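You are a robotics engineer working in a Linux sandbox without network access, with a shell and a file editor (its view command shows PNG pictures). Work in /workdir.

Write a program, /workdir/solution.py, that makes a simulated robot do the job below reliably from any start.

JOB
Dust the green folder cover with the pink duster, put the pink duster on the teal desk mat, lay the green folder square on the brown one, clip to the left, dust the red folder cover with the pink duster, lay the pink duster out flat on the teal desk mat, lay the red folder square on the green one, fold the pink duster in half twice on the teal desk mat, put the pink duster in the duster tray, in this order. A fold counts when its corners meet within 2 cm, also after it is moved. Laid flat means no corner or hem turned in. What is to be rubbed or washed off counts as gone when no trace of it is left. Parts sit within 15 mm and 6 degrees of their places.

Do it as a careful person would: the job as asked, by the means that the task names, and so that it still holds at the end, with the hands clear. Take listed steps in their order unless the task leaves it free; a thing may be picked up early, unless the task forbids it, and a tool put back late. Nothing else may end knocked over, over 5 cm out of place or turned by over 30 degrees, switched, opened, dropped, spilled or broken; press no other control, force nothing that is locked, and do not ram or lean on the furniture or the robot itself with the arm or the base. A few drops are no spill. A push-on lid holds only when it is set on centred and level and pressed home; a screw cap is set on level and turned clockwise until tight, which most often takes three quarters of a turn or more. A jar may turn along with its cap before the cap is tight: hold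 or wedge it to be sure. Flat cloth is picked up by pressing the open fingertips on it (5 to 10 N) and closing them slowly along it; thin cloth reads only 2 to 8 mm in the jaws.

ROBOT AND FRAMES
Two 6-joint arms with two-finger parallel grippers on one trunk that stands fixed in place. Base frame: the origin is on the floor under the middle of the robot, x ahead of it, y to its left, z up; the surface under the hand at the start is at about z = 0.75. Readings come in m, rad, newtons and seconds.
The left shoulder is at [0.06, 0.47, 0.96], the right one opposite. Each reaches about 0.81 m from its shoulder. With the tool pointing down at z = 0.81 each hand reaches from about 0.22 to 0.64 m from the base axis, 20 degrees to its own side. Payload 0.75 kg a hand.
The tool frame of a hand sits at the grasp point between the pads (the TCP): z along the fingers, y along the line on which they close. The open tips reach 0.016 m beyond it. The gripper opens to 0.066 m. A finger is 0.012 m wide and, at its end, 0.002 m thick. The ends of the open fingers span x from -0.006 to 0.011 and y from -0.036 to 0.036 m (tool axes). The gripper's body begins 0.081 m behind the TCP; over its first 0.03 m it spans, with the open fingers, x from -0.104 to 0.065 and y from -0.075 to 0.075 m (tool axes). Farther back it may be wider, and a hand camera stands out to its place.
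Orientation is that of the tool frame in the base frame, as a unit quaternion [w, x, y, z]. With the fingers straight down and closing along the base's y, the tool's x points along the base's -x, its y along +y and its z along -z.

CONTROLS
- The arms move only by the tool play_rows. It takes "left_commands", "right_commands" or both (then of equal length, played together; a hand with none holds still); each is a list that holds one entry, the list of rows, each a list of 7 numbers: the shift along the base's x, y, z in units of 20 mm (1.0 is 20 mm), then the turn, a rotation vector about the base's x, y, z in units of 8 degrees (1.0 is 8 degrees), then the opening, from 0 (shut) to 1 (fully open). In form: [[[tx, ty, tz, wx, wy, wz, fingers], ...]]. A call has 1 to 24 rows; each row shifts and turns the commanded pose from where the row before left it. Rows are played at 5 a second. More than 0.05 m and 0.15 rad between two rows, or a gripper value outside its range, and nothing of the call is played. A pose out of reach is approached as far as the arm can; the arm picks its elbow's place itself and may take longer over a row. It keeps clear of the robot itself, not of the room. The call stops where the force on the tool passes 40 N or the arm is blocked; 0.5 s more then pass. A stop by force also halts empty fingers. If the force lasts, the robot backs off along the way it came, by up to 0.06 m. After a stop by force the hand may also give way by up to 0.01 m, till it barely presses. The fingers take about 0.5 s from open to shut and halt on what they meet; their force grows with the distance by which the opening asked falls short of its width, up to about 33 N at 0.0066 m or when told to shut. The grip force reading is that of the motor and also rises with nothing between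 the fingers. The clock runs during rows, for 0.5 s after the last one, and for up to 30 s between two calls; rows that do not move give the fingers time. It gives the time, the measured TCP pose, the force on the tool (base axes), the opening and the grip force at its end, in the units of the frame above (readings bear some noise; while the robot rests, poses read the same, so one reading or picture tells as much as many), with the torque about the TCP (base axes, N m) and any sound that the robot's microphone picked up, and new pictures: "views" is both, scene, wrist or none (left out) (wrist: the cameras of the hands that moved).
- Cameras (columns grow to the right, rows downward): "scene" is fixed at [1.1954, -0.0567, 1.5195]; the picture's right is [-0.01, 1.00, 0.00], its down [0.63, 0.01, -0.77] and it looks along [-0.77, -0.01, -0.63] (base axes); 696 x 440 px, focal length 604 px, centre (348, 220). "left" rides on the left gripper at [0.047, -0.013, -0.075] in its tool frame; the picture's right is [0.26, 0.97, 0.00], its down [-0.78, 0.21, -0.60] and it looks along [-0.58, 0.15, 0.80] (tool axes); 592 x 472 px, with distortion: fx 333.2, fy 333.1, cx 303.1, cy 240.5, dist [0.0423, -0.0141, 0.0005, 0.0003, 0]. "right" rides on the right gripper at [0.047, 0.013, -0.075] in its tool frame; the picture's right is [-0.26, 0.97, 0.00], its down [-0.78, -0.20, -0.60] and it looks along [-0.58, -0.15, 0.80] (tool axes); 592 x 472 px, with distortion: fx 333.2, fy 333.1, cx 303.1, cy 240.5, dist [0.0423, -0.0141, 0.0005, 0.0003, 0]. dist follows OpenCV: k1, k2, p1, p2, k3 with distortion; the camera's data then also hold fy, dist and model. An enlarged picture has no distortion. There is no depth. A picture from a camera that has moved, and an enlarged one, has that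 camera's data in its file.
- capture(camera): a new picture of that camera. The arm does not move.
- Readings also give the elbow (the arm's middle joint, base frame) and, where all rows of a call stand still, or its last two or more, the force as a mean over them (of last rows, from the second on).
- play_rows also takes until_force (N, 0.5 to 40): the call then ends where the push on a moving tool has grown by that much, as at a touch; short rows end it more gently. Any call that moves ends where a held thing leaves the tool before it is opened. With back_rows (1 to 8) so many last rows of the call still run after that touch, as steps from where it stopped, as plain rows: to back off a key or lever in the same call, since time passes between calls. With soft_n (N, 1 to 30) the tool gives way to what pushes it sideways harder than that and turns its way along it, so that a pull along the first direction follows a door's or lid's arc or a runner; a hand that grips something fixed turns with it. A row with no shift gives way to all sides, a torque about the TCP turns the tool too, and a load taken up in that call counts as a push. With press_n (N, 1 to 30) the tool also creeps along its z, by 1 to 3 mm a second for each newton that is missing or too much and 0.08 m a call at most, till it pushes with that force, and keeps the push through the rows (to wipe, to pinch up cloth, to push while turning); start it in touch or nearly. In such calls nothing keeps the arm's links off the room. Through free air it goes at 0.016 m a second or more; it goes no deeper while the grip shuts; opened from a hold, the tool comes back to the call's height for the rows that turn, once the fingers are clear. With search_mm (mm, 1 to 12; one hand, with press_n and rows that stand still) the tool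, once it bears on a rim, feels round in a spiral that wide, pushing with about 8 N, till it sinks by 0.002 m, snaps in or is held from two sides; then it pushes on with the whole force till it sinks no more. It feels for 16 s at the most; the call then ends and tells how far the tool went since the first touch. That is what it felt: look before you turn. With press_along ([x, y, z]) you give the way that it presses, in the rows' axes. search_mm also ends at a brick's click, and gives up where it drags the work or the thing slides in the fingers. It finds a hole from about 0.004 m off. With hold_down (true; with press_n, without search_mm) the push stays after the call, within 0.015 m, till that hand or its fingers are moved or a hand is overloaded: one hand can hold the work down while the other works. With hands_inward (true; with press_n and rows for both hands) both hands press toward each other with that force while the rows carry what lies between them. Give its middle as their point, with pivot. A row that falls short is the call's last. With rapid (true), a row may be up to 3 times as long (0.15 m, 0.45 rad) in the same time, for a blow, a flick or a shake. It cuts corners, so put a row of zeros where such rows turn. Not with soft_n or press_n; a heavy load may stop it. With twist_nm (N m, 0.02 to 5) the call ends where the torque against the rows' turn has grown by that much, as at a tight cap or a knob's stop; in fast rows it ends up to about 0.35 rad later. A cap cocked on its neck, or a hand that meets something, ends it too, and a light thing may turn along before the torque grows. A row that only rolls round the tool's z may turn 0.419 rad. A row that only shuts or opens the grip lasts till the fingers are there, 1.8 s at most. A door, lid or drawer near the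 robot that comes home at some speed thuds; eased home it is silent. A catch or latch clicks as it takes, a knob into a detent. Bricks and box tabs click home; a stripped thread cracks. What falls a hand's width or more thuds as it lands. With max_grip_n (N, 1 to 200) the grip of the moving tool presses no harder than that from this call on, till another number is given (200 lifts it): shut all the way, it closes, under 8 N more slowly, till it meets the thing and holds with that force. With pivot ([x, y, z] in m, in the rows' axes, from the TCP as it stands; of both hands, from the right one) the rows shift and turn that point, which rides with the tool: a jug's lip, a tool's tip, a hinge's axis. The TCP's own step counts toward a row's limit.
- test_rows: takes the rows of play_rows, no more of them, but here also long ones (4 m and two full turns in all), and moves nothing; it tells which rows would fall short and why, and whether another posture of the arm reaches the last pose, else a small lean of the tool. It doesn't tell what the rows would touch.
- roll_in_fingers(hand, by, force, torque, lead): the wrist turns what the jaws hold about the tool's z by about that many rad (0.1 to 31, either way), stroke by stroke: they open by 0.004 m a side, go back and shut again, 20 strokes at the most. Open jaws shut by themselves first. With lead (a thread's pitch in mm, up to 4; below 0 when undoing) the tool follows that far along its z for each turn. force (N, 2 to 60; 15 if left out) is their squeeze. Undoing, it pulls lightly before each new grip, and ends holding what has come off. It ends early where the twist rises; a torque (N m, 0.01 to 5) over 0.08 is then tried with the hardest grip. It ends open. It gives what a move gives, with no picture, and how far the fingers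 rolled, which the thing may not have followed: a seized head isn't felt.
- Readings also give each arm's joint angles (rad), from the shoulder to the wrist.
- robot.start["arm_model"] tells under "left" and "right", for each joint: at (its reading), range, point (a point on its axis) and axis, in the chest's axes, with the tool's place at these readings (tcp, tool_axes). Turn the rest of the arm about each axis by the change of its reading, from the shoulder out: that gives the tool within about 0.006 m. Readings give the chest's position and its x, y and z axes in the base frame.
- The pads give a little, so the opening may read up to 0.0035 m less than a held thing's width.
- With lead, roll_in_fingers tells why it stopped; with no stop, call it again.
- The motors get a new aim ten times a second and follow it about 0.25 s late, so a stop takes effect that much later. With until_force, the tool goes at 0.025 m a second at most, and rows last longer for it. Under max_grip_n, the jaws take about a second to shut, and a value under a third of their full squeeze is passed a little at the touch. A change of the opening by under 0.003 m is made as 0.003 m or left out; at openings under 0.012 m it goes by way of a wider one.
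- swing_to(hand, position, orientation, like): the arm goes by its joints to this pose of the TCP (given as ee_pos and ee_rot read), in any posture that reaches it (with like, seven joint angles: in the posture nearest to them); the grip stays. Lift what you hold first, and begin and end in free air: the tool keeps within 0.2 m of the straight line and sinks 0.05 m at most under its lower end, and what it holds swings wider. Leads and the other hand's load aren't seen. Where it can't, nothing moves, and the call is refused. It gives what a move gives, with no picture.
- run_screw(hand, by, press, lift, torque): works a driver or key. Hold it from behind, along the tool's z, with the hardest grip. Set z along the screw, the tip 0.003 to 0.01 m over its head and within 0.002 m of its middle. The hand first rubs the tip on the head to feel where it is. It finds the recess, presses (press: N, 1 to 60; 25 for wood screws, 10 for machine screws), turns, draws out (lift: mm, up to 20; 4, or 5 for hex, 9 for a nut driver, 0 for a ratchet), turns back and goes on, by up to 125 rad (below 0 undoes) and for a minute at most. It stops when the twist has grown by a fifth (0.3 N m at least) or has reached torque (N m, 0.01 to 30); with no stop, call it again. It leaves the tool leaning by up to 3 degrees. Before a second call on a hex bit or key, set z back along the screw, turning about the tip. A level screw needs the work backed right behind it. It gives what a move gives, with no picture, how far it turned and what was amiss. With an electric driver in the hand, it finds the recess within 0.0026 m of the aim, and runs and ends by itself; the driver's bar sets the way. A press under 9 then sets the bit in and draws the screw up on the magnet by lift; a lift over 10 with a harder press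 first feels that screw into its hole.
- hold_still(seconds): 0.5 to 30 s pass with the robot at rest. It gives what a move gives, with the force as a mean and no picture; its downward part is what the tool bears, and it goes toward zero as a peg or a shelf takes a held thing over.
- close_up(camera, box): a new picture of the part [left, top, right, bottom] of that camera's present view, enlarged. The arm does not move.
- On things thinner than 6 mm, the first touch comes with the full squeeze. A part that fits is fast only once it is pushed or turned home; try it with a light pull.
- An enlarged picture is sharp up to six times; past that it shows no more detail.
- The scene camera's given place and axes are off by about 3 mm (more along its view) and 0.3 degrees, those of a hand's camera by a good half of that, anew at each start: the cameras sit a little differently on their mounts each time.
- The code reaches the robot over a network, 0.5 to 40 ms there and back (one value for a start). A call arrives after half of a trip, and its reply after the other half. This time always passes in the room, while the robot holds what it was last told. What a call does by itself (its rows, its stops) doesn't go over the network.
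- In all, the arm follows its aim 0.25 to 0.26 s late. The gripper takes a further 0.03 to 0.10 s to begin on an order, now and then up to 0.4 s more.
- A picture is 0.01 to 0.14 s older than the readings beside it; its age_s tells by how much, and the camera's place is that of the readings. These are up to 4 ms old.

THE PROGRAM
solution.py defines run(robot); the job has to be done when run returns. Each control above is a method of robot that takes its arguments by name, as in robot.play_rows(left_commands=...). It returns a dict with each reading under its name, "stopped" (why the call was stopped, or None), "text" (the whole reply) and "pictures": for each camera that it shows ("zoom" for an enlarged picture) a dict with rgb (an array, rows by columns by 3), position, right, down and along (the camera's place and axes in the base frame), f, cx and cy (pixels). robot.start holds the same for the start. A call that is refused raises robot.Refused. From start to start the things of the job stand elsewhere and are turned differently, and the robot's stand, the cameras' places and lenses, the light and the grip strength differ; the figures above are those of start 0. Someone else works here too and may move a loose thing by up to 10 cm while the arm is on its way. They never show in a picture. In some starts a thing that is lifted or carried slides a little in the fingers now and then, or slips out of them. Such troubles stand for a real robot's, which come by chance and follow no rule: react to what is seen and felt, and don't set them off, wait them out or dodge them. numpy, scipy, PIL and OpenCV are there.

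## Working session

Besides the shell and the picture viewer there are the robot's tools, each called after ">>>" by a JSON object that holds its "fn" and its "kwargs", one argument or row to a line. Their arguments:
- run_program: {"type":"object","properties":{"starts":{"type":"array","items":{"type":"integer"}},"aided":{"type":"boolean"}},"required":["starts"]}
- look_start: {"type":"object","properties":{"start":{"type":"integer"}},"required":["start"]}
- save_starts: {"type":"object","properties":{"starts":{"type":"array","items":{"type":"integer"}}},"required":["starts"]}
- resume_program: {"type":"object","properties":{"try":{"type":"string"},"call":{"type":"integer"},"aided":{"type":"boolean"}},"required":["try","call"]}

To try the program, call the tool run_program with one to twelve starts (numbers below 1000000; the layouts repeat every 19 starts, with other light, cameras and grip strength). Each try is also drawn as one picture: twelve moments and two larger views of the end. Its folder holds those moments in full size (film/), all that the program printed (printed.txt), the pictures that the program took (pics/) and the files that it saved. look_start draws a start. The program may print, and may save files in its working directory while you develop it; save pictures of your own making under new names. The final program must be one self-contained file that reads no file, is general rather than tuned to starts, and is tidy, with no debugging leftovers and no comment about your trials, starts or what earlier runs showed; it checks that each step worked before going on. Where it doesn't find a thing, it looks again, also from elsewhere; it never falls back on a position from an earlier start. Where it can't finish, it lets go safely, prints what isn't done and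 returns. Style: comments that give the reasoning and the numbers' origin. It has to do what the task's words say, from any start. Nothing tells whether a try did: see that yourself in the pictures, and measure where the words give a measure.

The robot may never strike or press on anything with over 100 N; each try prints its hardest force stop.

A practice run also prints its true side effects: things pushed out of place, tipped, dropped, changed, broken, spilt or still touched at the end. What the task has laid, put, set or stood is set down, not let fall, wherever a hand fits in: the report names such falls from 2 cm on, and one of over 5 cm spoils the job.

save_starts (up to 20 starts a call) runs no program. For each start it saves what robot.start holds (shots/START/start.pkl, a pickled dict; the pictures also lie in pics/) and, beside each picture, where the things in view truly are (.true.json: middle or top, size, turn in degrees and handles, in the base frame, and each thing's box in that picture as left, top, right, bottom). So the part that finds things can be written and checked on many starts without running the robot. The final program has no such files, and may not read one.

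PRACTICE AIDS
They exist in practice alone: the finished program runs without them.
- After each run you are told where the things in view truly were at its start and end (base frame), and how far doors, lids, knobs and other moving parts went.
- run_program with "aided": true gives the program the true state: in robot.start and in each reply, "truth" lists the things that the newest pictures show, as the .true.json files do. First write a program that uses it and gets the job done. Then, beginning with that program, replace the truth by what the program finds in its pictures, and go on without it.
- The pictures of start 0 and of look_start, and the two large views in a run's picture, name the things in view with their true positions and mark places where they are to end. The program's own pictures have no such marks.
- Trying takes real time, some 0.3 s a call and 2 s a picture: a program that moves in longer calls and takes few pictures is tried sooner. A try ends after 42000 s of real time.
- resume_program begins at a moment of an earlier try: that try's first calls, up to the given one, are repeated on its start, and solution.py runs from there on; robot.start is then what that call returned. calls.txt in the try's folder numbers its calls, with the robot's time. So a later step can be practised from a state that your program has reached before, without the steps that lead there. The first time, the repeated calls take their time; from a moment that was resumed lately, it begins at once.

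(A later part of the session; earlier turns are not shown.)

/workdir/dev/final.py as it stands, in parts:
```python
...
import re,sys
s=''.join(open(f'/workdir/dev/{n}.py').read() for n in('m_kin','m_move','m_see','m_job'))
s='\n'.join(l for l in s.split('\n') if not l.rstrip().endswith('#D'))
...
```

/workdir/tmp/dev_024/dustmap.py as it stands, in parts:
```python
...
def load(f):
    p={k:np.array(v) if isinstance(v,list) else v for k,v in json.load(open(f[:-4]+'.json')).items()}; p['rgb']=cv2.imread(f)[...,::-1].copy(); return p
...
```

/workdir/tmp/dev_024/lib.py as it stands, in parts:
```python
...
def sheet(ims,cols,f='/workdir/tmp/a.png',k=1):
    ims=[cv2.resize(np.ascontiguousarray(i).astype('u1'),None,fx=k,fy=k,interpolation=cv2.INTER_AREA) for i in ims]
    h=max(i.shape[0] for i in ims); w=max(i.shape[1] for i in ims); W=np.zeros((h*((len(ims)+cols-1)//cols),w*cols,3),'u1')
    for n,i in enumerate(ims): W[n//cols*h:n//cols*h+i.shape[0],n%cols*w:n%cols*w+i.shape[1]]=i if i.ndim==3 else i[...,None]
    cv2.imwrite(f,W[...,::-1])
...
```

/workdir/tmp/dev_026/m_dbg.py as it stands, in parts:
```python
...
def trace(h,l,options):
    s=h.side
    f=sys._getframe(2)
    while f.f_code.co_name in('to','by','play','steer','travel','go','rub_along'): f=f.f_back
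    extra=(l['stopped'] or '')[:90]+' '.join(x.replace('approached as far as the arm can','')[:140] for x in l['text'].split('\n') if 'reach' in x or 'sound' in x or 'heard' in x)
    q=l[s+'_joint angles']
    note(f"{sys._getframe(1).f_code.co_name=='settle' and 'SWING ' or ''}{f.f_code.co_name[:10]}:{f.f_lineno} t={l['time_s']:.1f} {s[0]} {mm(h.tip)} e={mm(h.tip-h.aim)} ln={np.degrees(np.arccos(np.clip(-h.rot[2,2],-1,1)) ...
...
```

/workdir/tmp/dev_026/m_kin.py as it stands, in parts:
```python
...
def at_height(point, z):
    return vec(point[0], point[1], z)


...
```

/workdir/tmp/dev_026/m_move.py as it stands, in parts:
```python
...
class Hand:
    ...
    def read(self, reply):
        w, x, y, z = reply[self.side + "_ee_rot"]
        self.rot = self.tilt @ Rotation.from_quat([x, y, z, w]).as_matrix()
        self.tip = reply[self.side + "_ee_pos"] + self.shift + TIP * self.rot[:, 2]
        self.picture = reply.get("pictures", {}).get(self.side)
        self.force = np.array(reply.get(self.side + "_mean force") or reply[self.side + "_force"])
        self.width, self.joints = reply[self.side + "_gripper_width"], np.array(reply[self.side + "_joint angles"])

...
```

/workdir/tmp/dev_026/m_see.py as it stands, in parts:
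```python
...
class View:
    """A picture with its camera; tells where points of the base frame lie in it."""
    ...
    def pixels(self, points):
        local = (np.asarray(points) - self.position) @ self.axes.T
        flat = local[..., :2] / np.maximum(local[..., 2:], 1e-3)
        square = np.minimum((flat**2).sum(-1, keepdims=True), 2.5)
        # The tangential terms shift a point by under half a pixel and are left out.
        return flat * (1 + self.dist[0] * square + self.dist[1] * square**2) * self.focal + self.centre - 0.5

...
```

View /workdir/tmp/a.png

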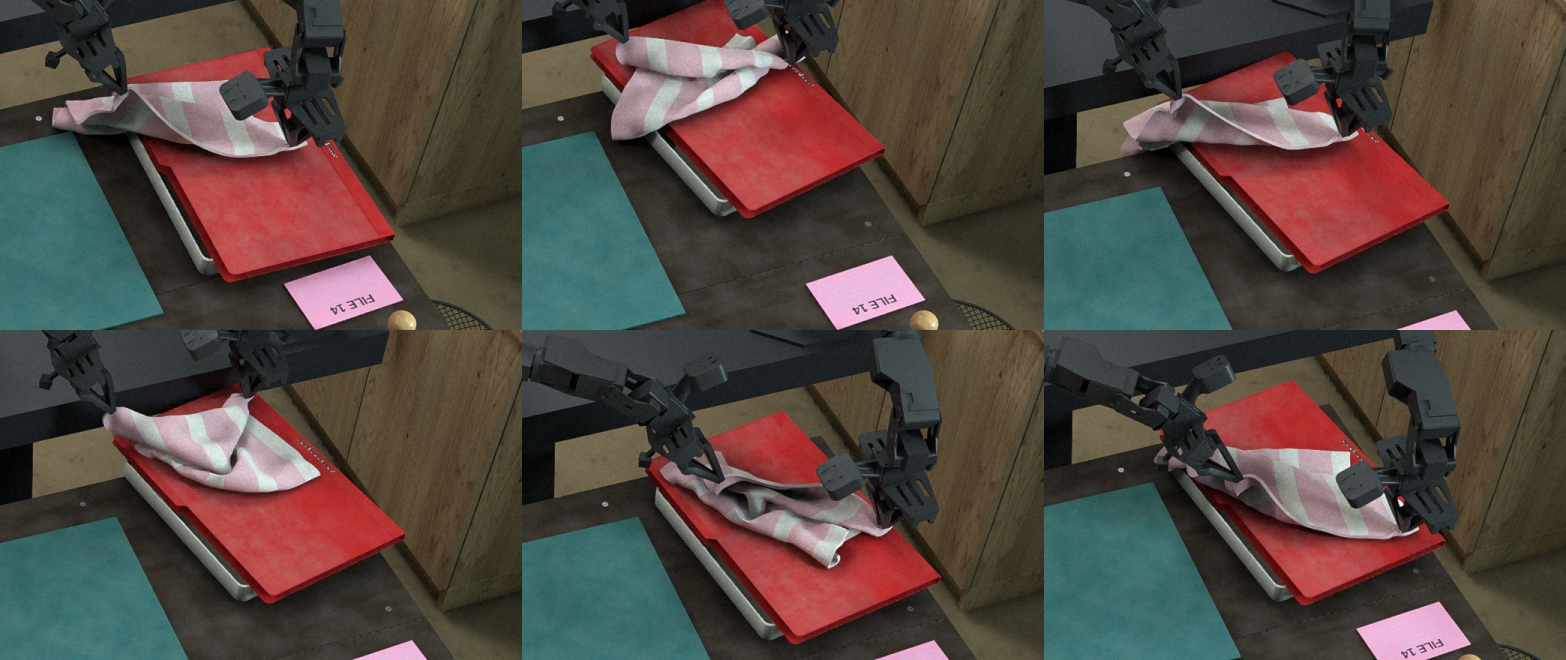

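```bash
cd /workdir && cat > tmp/ft.py <<'EOF'
import re,glob,sys,numpy as np
rows=[]
for run in sys.argv[1:]:
  for f in sorted(glob.glob(f'runs/{run}_*/trace.txt')):
    t=open(f).read(); L=t.split('### fold the duster twice')
    if len(L)<2: continue
    T='\n'.join(L[1:]); a=re.findall(r'across \[\s*(\S+)\s+(\S+)\s*\] corner \[(.*)\]',T)
    if not a: continue
    c=np.array(a[0][:2],float); R=np.array([[c[1],-c[0]],c]); S={}
    for m in re.finditer(r'^## (\w+) (\[\[.*\]\])',T,re.M):
        S[m[1]]=np.array([[int(x) for x in r.split()] for r in re.findall(r'\[([-\d ]+)\]',m[2])])
    if not all(k in S for k in('fold1','inspect','end')): continue
    seen=re.findall(r'# seen \[(.*?)\]',T); w=re.findall(r'# off lifted (\w+) .* w (\S+)',T)
    def rel(o,Q): return ' '.join('%3d %3d,'%tuple(np.round(Q@(o[i]-o[2])[:2])) for i in(1,0,3))+' g%2d'%max(np.linalg.norm((a-b)[:2]) for a in o for b in o)
    o=S['fold1']; f1='%3d %3d,%3d %3d'%(*np.round(R@(o[0]-o[3])[:2]),*np.round(R@(o[1]-o[2])[:2]))
    print(f[14:18],'%2d'%(int(f[14:18])%19),'y%3d'%np.degrees(np.arctan2(R[0,1],R[0,0])),'|',f1,'| w',w[-2][1],'seen%7s'%seen[-1],len(seen),'|',rel(S['inspect'],R),'| w%4s'%w[-1][1],'|',rel(S['wall'],np.eye(2))[-3:] if 'wall' in S else '','|',rel(S['end'],np.eye(2)))
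EOF
python tmp/ft.py 023 024 025; python dev/foldsum.py 022 fold2,end | paste - - - | tr -s ' ' | cut -c1-170
```

```text
6011  7 y 19 |   0 -12, -5  -6 | w 6.6 seen   -8 0 4 |  12  -9,   4 -11,  -6   2, g20 | w 9.2 | g18 |  10  -8,   2  -9,  -1   5, g17
6014 10 y  3 |  -6 -10, -1  -9 | w 5.9 seen   -8 8 1 |   1  -7,  -6   0,  -1   5, g12 | w13.3 | g27 |  -2  -1, -10  12, -10  27, g29
6016 12 y 14 | -12 -13, -3 -12 | w 3.8 seen  -4 12 1 |  -2 -11,  -2   0,  11   2, g18 | w10.2 | g13 |   1 -12,   0   3,  11   2, g17
7012  1 y 19 |  -3 -18, -3 -11 | w 6.1 seen  -8 11 1 |   3  -6,  -5   0,  -2   6, g13 | w11.8 | g14 |   9  -9,   2   5,   4  13, g22
7013  2 y 17 |  -1 -14, -1 -10 | w 4.3 seen    3 8 1 |   1  -3,   6   0,   5   9, g13 | w10.1 | g14 |   3  -2,   8   6,   7  15, g17
7015  4 y  2 |  -2 -16, -1 -13 | w 4.6 seen    2 0 1 |   4  -3,   3  -6,   1   9, g15 | w 9.2 | g13 |   4  -3,   7  -7,  10   8, g15
7018  7 y 18 |  -3 -17,  0 -15 | w 4.2 seen   -1 1 1 |   1 -10,  -2 -11,   3  -2, g11 | w 9.1 | g15 |   7 -12,   4 -16,   5  -4, g16
7019  8 y 19 |  -5 -12, -2 -11 | w 4.1 seen   -2 1 1 |   2  -5,  -2  -8,   3   5, g14 | w 8.5 | g13 |   3  -3,   1  -8,   1   6, g14
7021 10 y  4 |  -2 -15, -3 -10 | w 4.1 seen   -5 2 1 |   0  -6,  -3  -5,   1   0, g 6 | w 9.1 | g11 |   3 -10,   0  -7,   4   0, g10
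7022 11 y 19 |  -1 -13, -1 -11 | w 4.2 seen   -2 4 1 |   2  -5,   1  -4,   7   7, g13 | w11.4 | g10 |   4  -2,   2   0,   3  13, g15
7023 12 y 16 | -10 -17,  0 -12 | w 6.2 seen    1 4 1 |   1  -3,   0  -1,   8   6, g11 | w13.6 | g11 |   2  -2,   3   2,   6  13, g15
7024 13 y 19 |  -7 -10, -3 -11 | w 4.0 seen  -7 -2 1 |  -1  -7,  -4  -5,   1   5, g12 | w 8.8 | g12 |   3  -7,   1  -5,   3   6, g13
7025 14 y  0 |  -5 -10, -7  -9 | w 6.1 seen   2 -7 1 |  -5  -6,  -5 -11,  -2  -3, g12 | w 8.7 | g16 |  -1  -8,  -1 -17,   4  -8, g17
7028 17 y 16 |  -5 -12, -1 -11 | w 4.0 seen    0 5 1 |   1 -10,   6 -11,  12  -5, g13 | w 8.8 | g13 |   2  -8,   6 -11,  14  -2, g14
7029 18 y 19 |  -7 -13, -5 -13 | w 4.6 seen  -5 -3 1 |  -2 -11,  -4 -14,   1  -3, g15 | w 9.1 | g16 |   4  -9,   4 -12,   2   2, g14
7011  0 y 17 | -13 -13,  0 -14 | w 4.3 seen   -8 0 1 |   2  -7,  -6 -11,   5   0, g15 | w 9.3 | g15 |   4  -8,  -5 -11,   2   2, g14
7016  5 y 11 |  -6 -11, -1 -10 | w 4.3 seen   -1 0 1 |   1  -3,  -2  -4,   3  10, g14 | w 8.9 | g 9 |   1  -1,   0  -4,   7   9, g14
7020  9 y  2 |   2  -9,  0 -10 | w 4.3 seen    4 3 1 |   0  -3,   4  -2,   4   7, g10 | w 8.4 | g10 |   1  -2,   6  -2,   6  10, g13
7026 15 y  9 |   5  -5, -6  -5 | w 4.4 seen  12 -7 1 |  -3   2,  13 -10,   6   5, g20 | w 8.5 | g20 |   0   0,  15 -10,  11   6, g18
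7027 16 y 17 |  -8  -9, -6  -8 | w 4.1 seen  1 -10 1 |  -3  -4,  -1  -7,   3   4, g12 | w 8.4 | g14 |   0 -11,   2 -14,   6  -2, g14
7040 10 y  3 |  -6 -13, -5 -13 | w 4.5 seen   2 -8 1 |  -2  -3,   2 -12,  -4   5, g18 | w 9.0 | g21 |  -1  -2,   2 -17,  -4   0, g18
7041 11 y 18 |   2 -11,  0 -13 | w 4.2 seen  -3 -1 1 |   1  -7,   3 -10,   3  -1, g10 | w 9.0 | g13 |   4  -9,   6 -15,   4  -2, g16
7043 13 y 18 |  -2  -7, -2 -10 | w 4.3 seen  6 -11 1 |   3  -8,   9  -9,   7  11, g20 | w 7.9 | g22 |   2 -11,   9 -11,   2  15, g26
7048 18 y 19 |  -8 -16,  0 -11 | w 4.1 seen    1 4 1 |   1 -12,   4 -11,  12  -3, g13 | w 9.1 | g14 |   4 -10,   7  -9,  13   2, g15
2030 None yaw 18	 fold2 c1 -6 -5 c0 -2 -18 c3 5 -13 gap 18 z 5 7 26 c2 9 1	 end c1 -3 -11 c0 -6 -23 c3 -1 -15 gap 24 z 3 6 18 
3011 None yaw 5	 fold2 c1 -3 -8 c0 -8 -9 c3 -1 -3 gap 12 z 4 11 20 c2 2 10	 end c1 1 -9 c0 -8 -8 c3 -3 1 gap 11 z 3 11 20 
4020 None yaw 18	 fold2 c1 2 -8 c0 1 -10 c3 5 -1 gap 10 z 4 10 20 c2 4 16	 end c1 6 -10 c0 -1 -12 c3 0 0 gap 12 z 3 8 19 
4022 None yaw 19	 fold2 c1 -1 -9 c0 2 -9 c3 11 -3 gap 13 z 3 11 20 c2 0 12	 end c1 1 -11 c0 -8 -4 c3 -1 2 gap 13 z 3 12 18 
4023 None yaw 2	 fold2 c1 -2 -4 c0 4 -15 c3 -1 -3 gap 16 z 6 14 19 c2 3 3	 end c1 -1 -1 c0 1 -12 c3 -2 2 gap 14 z 6 13 19 
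5001 None yaw 3	 fold2 c1 3 -4 c0 0 -8 c3 3 2 gap 10 z 4 17 24 c2 0 8	 end c1 5 -5 c0 -2 -9 c3 -1 3 gap 12 z 3 13 20 
5003 None yaw 2	 fold2 c1 2 -11 c0 -5 -15 c3 3 -15 gap 16 z 2 10 22 c2 0 15	 end c1 -1 -16 c0 -11 -16 c3 0 -19 gap 19 z 0 8 20 
5009 None yaw 15	 fold2 c1 3 -6 c0 6 -6 c3 7 4 gap 11 z 4 11 22 c2 -1 5	 end c1 2 -6 c0 3 -7 c3 4 5 gap 12 z 4 11 20 
5014 None yaw 18	 fold2 c1 7 -7 c0 0 -10 c3 6 -5 gap 10 z -1 12 20 c2 -1 10	 end c1 3 -11 c0 -6 -13 c3 -1 -10 gap 14 z 0 10 18 
5015 None yaw 19	 fold2 c1 1 -6 c0 4 -9 c3 7 0 gap 10 z 5 11 22 c2 -1 11	 end c1 5 -3 c0 1 -8 c3 0 3 gap 11 z 4 11 21 
5017 None yaw 19	 fold2 c1 -4 -9 c0 -13 -11 c3 -8 -2 gap 17 z 2 8 19 c2 2 14	 end c1 -4 -10 c0 -21 -13 c3 -23 -2 gap 25 z 2 2 13 
5018 None yaw 18	 fold2 c1 0 -9 c0 -5 -9 c3 5 0 gap 14 z 4 12 20 c2 -2 9	 end c1 3 -10 c0 -9 -16 c3 -7 -9 gap 18 z 2 9 18 
```

```bash
cd /workdir && python - <<'EOF'
exec(open('/workdir/dev/lib.py').read())
ims=[]
for s in (8028,8030,8032,8026):
    for pat in ('*over2_right','*inspectA_right','*spine_left','*let_left'):
        fs=sorted(glob.glob(f'runs/026_start{s}/{pat}.png')); ims.append(cv2.imread(fs[-1])[...,::-1])
sheet(ims,4,k=0.68)
EOF
```

```text
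(no output)
```

View /workdir/tmp/a.png

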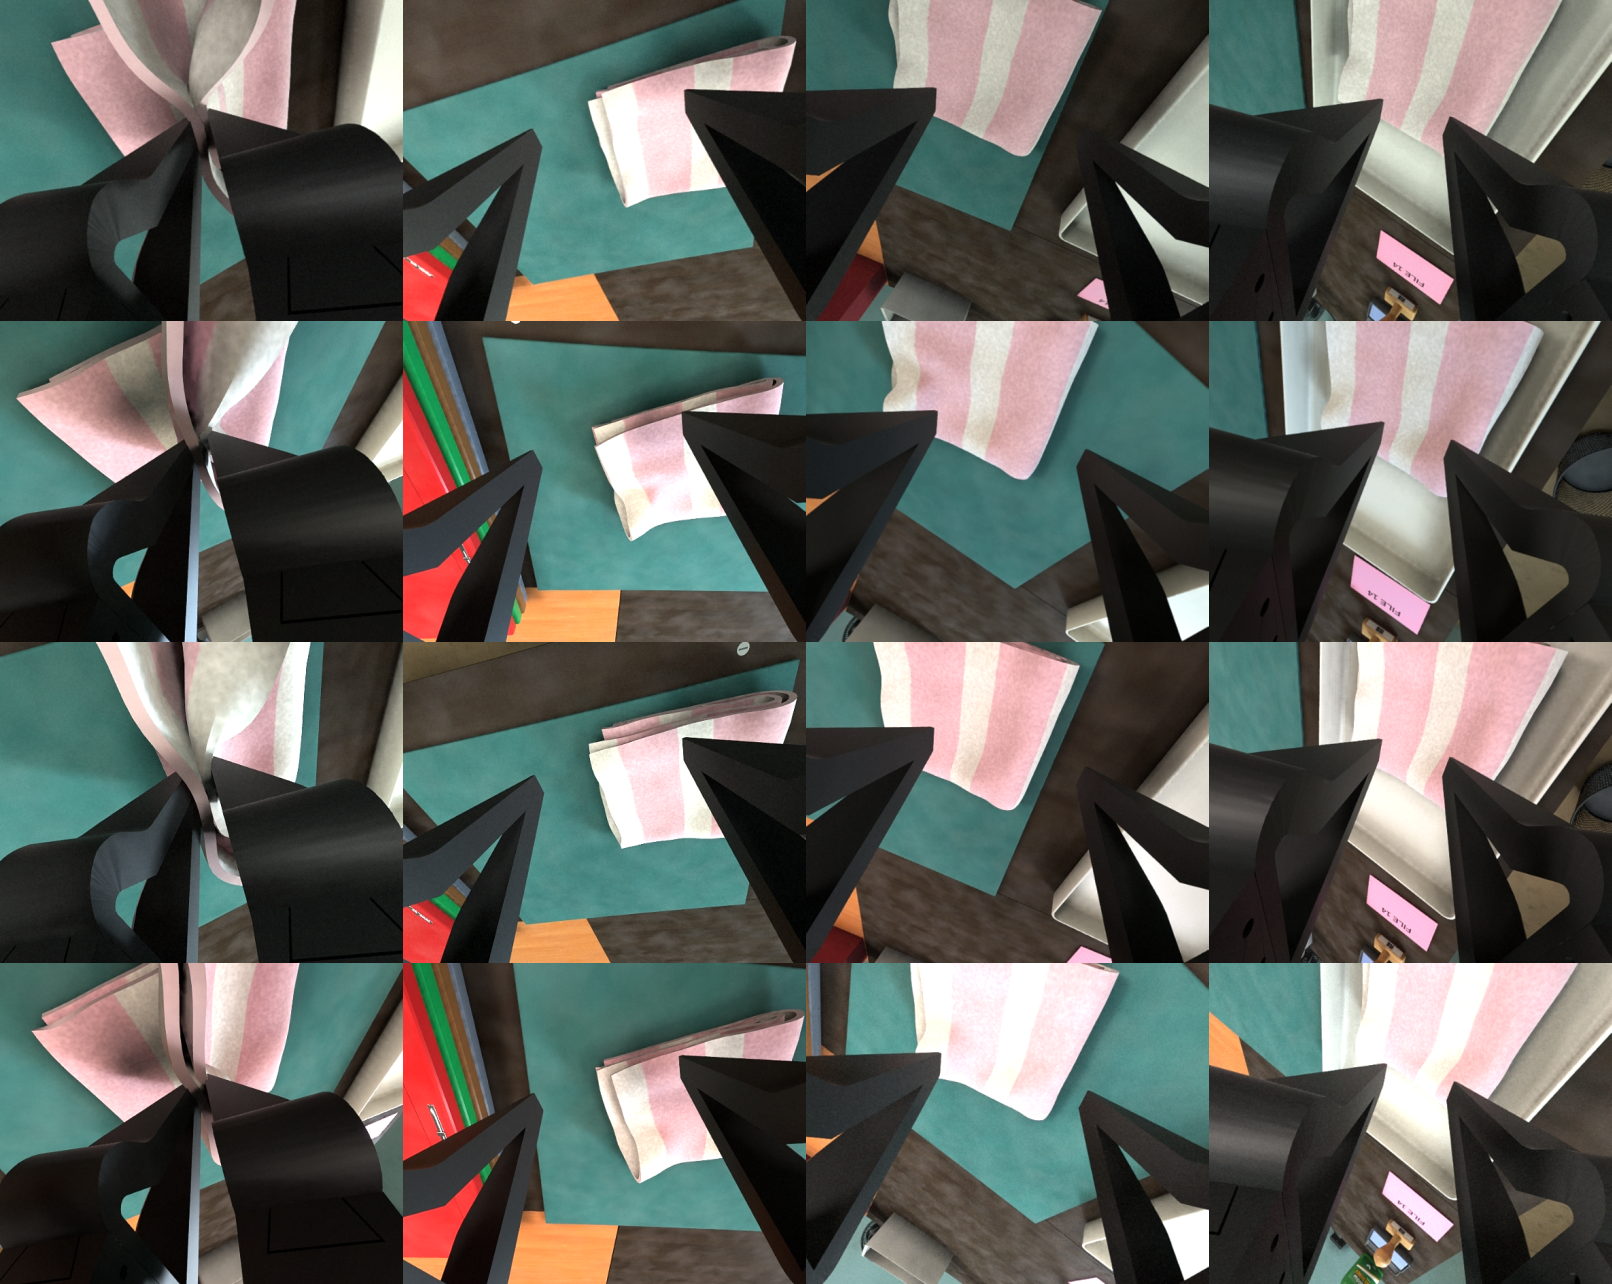

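```bash
cd /workdir
python - <<'EOF'
import re,glob,numpy as np
for run in ('019','023'):
  for f in sorted(glob.glob(f'runs/{run}_*/trace.txt')):
    T=open(f).read().split('### fold the duster twice',1)[-1]; a=re.findall(r'across \[\s*(\S+)\s+(\S+)\s*\]',T)
    if 'nudg' not in T: continue
    R=np.eye(2)
    if a: c=np.array(a[0],float); R=np.array([[c[1],-c[0]],c])
    print(f[5:18]); last=None
    for l in T.split('\n'):
        m=re.match(r'## (\w+) (\[\[.*\]\])',l)
        if m and m[1] in('inspect','nudging','fold2','nudged','looked'):
            o=np.array([[int(x) for x in r.split()] for r in re.findall(r'\[([-\d ]+)\]',m[2])])
            if last is not None: print('   ',m[1][:7],'moved c2,c1,c0,c3',[np.round(R@(o[i]-last[i])[:2]).astype(int).tolist() for i in(2,1,0,3)])
            last=o
        elif l.startswith(('# seen','# nudge','# variant')): print('  ',l[:28])
        elif l.startswith('nudge:') and run=='023': print('      ',l[6:70])
print()
for run in ('024','025','026'):
  for f in sorted(glob.glob(f'runs/{run}_*/trace.txt')):
    T=open(f).read().split('### put the duster in the tray')
    if len(T)<2: continue
    a=re.findall(r'across \[\s*(\S+)\s+(\S+)\s*\]',T[0]); c=np.array(a[0],float)
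    g=lambda k:np.array(re.findall(r'# off %s left \[(.*?)\]'%k,T[1])[0].split(),float)
    S={m[1]:np.array([[int(x) for x in r.split()] for r in re.findall(r'\[([-\d ]+)\]',m[2])]) for m in re.finditer(r'^## (\w+) (\[\[.*\]\])',T[0]+T[1],re.M)}
    I=lambda o,c:((o[2]-o[0])[:2]@c-(o[3]-o[1])[:2]@c)/2
    print(f[14:18],'down %3.0f %3.0f shut-down %4.0f z%3.0f'%(g('down')[:2]@c,g('down')[2],(g('shut')-g('down'))[:2]@c,g('shut')[2]),'w',re.findall(r'# off lifted left .* w (\S+)',T[1])[0],'spine',re.findall(r'# spine (\S+)',T[1])[0],
      'I %.0f -> %.0f -> %.0f'%(I(S['inspect'],c),I(S['lifted'],c),I(S['end'],np.array([0,1]))) if S else '')
EOF
```

```text
019_start4011
   # seen [-9 -2] across [-0.29
   # nudge [-17 9]
    nudging moved c2,c1,c0,c3 [[0, 0], [-6, 4], [-11, 3], [-11, 3]]
    inspect moved c2,c1,c0,c3 [[-3, 2], [-9, 5], [-13, 6], [-18, 9]]
   # seen [-22 6] across [-0.29
   # nudge [9 -1]
    nudging moved c2,c1,c0,c3 [[1, 0], [3, -2], [4, -1], [5, -3]]
    inspect moved c2,c1,c0,c3 [[0, 0], [0, 0], [-1, 0], [-3, 1]]
   # seen [-20 5] across [-0.29
    fold2 moved c2,c1,c0,c3 [[0, 0], [0, 0], [0, 0], [0, 0]]
019_start4012
   # seen [-3 -15] across [-0.1
   # nudge [-4 12]
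    nudging moved c2,c1,c0,c3 [[0, 0], [0, 2], [0, 2], [2, 5]]
    inspect moved c2,c1,c0,c3 [[0, 0], [0, 0], [-6, 2], [-8, 3]]
   # seen [-7 -11] across [-0.1
   # nudge [2 5]
    nudging moved c2,c1,c0,c3 [[0, 1], [0, 0], [1, 1], [2, 1]]
    inspect moved c2,c1,c0,c3 [[0, 0], [0, 0], [-2, -1], [-5, 1]]
   # seen [-8 -11] across [-0.1
    fold2 moved c2,c1,c0,c3 [[0, 0], [0, 0], [0, 0], [0, 0]]
019_start4015
   # seen [-6 -6] across [-0.01
   # nudge [-9 12]
    nudging moved c2,c1,c0,c3 [[0, 0], [-2, 2], [-2, 4], [-1, 4]]
    inspect moved c2,c1,c0,c3 [[0, 0], [0, 0], [-3, 0], [-5, 0]]
   # seen [-8 -2] across [-0.01
   # nudge [-3 8]
    nudging moved c2,c1,c0,c3 [[0, 0], [0, 0], [0, 0], [1, 0]]
    inspect moved c2,c1,c0,c3 [[0, 1], [-1, 0], [-5, 2], [-7, 3]]
   # seen [-12 0] across [-0.01
    fold2 moved c2,c1,c0,c3 [[0, 0], [0, 0], [0, 0], [0, 0]]
019_start4016
   # seen [-15 -5] across [-0.3
   # nudge [2 13]
    nudging moved c2,c1,c0,c3 [[0, 0], [2, 0], [-1, 0], [-5, 2]]
    inspect moved c2,c1,c0,c3 [[0, 0], [0, -1], [-7, 2], [-9, 2]]
   # seen [-24 -3] across [-0.3
   # nudge [16 10]
    nudging moved c2,c1,c0,c3 [[8, 2], [11, 3], [12, 1], [20, 0]]
    inspect moved c2,c1,c0,c3 [[-1, -1], [-1, -1], [-3, -1], [-8, -2]]
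   # seen [-16 -3] across [-0.3
    fold2 moved c2,c1,c0,c3 [[0, 0], [0, 0], [0, 0], [0, 0]]
019_start4017
   # seen [-4 -7] across [-0.31
   # nudge [-8 5]
    nudging moved c2,c1,c0,c3 [[0, 0], [-1, -1], [-3, 1], [-1, 1]]
    inspect moved c2,c1,c0,c3 [[0, 0], [-1, 0], [-9, 1], [-17, 6]]
   # seen [-10 -6] across [-0.3
   # nudge [10 -2]
    nudging moved c2,c1,c0,c3 [[1, 0], [4, -1], [9, -2], [11, -5]]
    inspect moved c2,c1,c0,c3 [[-1, -1], [-1, 0], [-4, 0], [-5, 0]]
   # seen [-7 -7] across [-0.31
    fold2 moved c2,c1,c0,c3 [[0, 0], [0, 0], [0, 0], [0, 0]]
019_start4019
   # seen [-11 -9] across [-0.0
   # nudge [1 24]
    nudging moved c2,c1,c0,c3 [[1, 1], [4, 3], [4, 8], [12, 10]]
    inspect moved c2,c1,c0,c3 [[-1, 0], [0, -1], [-3, 1], [-6, 1]]
   # seen [-11 3] across [-0.05
   # nudge [-4 13]
    nudging moved c2,c1,c0,c3 [[0, 0], [0, 1], [1, 1], [2, 1]]
    inspect moved c2,c1,c0,c3 [[0, 0], [-1, 0], [-5, 3], [-10, 2]]
   # seen [-15 7] across [-0.05
    fold2 moved c2,c1,c0,c3 [[0, 0], [0, 0], [0, 0], [0, 0]]
019_start4022
   # seen [-2 -10] across [-0.3
   # nudge [-13 12]
    nudging moved c2,c1,c0,c3 [[-1, 0], [0, 0], [0, -1], [-3, 2]]
    inspect moved c2,c1,c0,c3 [[-1, 0], [-3, 1], [-10, 3], [-14, 5]]
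   # seen [-10 -9] across [-0.3
   # nudge [2 6]
    nudging moved c2,c1,c0,c3 [[0, 0], [1, 0], [2, -1], [2, -2]]
    inspect moved c2,c1,c0,c3 [[0, 0], [0, 0], [-3, 1], [-4, 1]]
   # seen [-11 -8] across [-0.3
    fold2 moved c2,c1,c0,c3 [[0, 0], [0, 0], [0, 0], [0, 0]]
019_start4026
   # seen [-15 -9] across [-0.3
   # nudge [5 12]
    nudging moved c2,c1,c0,c3 [[0, 1], [1, 1], [-1, 0], [3, 0]]
    inspect moved c2,c1,c0,c3 [[0, 0], [0, 0], [-3, 1], [-5, 2]]
   # seen [-20 -7] across [-0.3
   # nudge [7 12]
    nudging moved c2,c1,c0,c3 [[6, 0], [9, 0], [9, -1], [15, 0]]
    inspect moved c2,c1,c0,c3 [[-1, 0], [-1, -1], [-3, 1], [-7, 0]]
   # seen [-14 -7] across [-0.3
    fold2 moved c2,c1,c0,c3 [[0, 0], [0, 0], [0, 0], [0, 0]]
019_start4027
   # seen [-8 0] across [-0.323
   # nudge [-9 7]
    nudging moved c2,c1,c0,c3 [[-1, 0], [-2, 2], [-1, 1], [0, 2]]
    inspect moved c2,c1,c0,c3 [[0, 0], [-2, 1], [-6, 1], [-9, 1]]
   # seen [-11 2] across [-0.32
    fold2 moved c2,c1,c0,c3 [[0, 0], [0, 0], [0, 0], [0, 0]]

7012 down  -2   3 shut-down  -37 z  3 w 11.8 spine 11 I -6 -> -2 -> -14
7013 down   1   4 shut-down  -32 z  3 w 10.1 spine 8 I -6 -> -4 -> -12
7015 down   1   2 shut-down  -32 z  1 w 9.2 spine 3 I -3 -> -2 -> -2
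7018 down   2   3 shut-down  -39 z  2 w 9.1 spine 8 I 2 -> 4 -> 4
7019 down  -2   4 shut-down  -35 z  0 w 8.5 spine 8 I -1 -> 4 -> -0
7021 down   1   5 shut-down  -34 z  7 w 9.1 spine 5 I -1 -> 4 -> -2
7022 down  -0   4 shut-down  -34 z  2 w 11.4 spine 5 I -4 -> 1 -> -8
7023 down   0   4 shut-down  -31 z  3 w 13.6 spine 4 I -4 -> -3 -> -8
7024 down   0   3 shut-down  -35 z -2 w 8.8 spine 5 I -4 -> -2 -> -4
7025 down  -0   4 shut-down  -30 z  3 w 8.7 spine -8 I 4 -> 8 -> 8
7028 down   1   3 shut-down  -32 z  2 w 8.8 spine 11 I 3 -> 3 -> 2
7029 down  -1   6 shut-down  -35 z -1 w 9.1 spine 5 I 3 -> 6 -> 0
7011 down   0   4 shut-down  -33 z  3 w 9.3 spine 3 I 2 -> 5 -> 0
7016 down   0   4 shut-down  -32 z  1 w 8.9 spine 5 I -5 -> 0 -> -3
7020 down   0   4 shut-down  -36 z  6 w 8.4 spine 5 I -4 -> -5 -> -5
7026 down   2   3 shut-down  -32 z  5 w 8.5 spine 0 I 3 -> 7 -> 2
7027 down   1   3 shut-down  -35 z  3 w 8.4 spine -5 I -1 -> 4 -> 2
7040 down  -2   7 shut-down  -33 z  3 w 9.0 spine -3 I 2 -> 6 -> 8
7041 down  -2   6 shut-down  -34 z  6 w 9.0 spine 6 I 2 -> 3 -> 4
7043 down   2   3 shut-down  -33 z  0 w 7.9 spine 1 I -5 -> -4 -> -8
7048 down   0   4 shut-down  -35 z  3 w 9.1 spine 12 I 1 -> 6 -> -2
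8019 down  -1   6 shut-down  -32 z  6 w 8.7 spine 9 
8020 down   0   4 shut-down  -35 z  1 w 8.8 spine 2 
8021 down   0   4 shut-down  -36 z  6 w 9.4 spine 5 
8022 down  -3   6 shut-down  -28 z  0 w 9.0 spine -4 
8024 down  -1   5 shut-down  -28 z  4 w 9.1 spine 6 
8025 down  -1   5 shut-down  -31 z  0 w 8.8 spine 3 
8026 down  -1   4 shut-down  -32 z  4 w 8.2 spine 6 
8027 down   1   2 shut-down  -33 z  5 w 9.1 spine -2 
8028 down  -2   5 shut-down  -31 z  5 w 9.4 spine 0 
8030 down   1   4 shut-down  -36 z  6 w 8.8 spine 1 
8032 down  -2   6 shut-down  -27 z  4 w 9.0 spine -4 
```

```bash
cd /workdir && cat dev/lib.py | head -40; python - <<'EOF'
exec(open('/workdir/dev/lib.py').read())
import pickle,sys
exec(''.join(open(f'/workdir/dev/{n}.py').read() for n in('m_kin','m_move','m_see')))
ims=[]
for f in sorted(glob.glob('runs/02[456]_*/*inspectA_right.pkl')):
    if not any(k in f for k in('7012','7018','7025','7026','7027','7029','7040','7043','7048','8028','8030','8032')): continue
    d=pickle.load(open(f,'rb')); v=View.__new__(View); v.__dict__=d['view']; im=cv2.imread(f[:-3]+'png')[...,::-1].copy()
    corner,across=d['truth']['packet']; uv=v.pixels(at_height(corner,.765)); x,y=uv.astype(int)
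    c=cv2.resize(im[y-45:y+35,x-40:x+60],None,fx=4,fy=4,interpolation=cv2.INTER_CUBIC)
    cv2.putText(c,f[14:18],(5,20),0,.7,(255,255,0),2); ims.append(c)
sheet(ims,4,k=1)
EOF
```

```text
import pickle,json,glob,sys
for part in ('m_kin','m_move','m_see'): exec(open(f'/workdir/dev/{part}.py').read())
np.set_printoptions(precision=1,suppress=True,linewidth=200)
def loadpic(f):
    p=json.load(open(f[:-4]+'.json')); p['rgb']=cv2.imread(f)[...,::-1].copy(); return p
def start_truth(s):
    seen={}
    for c in ['scene','left','right']:
        for t in json.load(open(f'/workdir/shots/{s}/pics/000_{c}.true.json'))['things']:
            if 'centre' in t: seen[t['name']]=t
    return seen
def tpose(t): return Pose(*t['centre'][:2],t['foot_top_z'][1],np.radians(t['yaw']+90))
def err(p,t): return np.r_[(p.middle-t.middle)[:2]*1000,np.degrees(p.yaw-t.yaw)]
def draw(im,view,pose,shape,col=(255,255,0)):
    for u,v in view.pixels(pose.middle+shape[0]@pose.axes.T): cv2.circle(im,(int(round(u)),int(round(v))),1,col,-1)
def sheet(ims,cols,f='/workdir/tmp/a.png',k=1):
    ims=[cv2.resize(np.ascontiguousarray(i).astype('u1'),None,fx=k,fy=k,interpolation=cv2.INTER_AREA) for i in ims]
    h=max(i.shape[0] for i in ims); w=max(i.shape[1] for i in ims); W=np.zeros((h*((len(ims)+cols-1)//cols),w*cols,3),'u1')
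    for n,i in enumerate(ims): W[n//cols*h:n//cols*h+i.shape[0],n%cols*w:n%cols*w+i.shape[1]]=i if i.ndim==3 else i[...,None]
    cv2.imwrite(f,W[...,::-1])
def loadv(f):
    d=pickle.load(open(f[:-4]+'.pkl','rb')); v=View.__new__(View); v.__dict__.update(d['view']); v.rgb=np.float32(cv2.imread(f)[...,::-1]); return v,d
def jobsrc():
    src=open('/workdir/dev/m_job.py').read(); exec('\n'.join(l for l in src.split('\n') if not l.endswith('#D')),globals())
```

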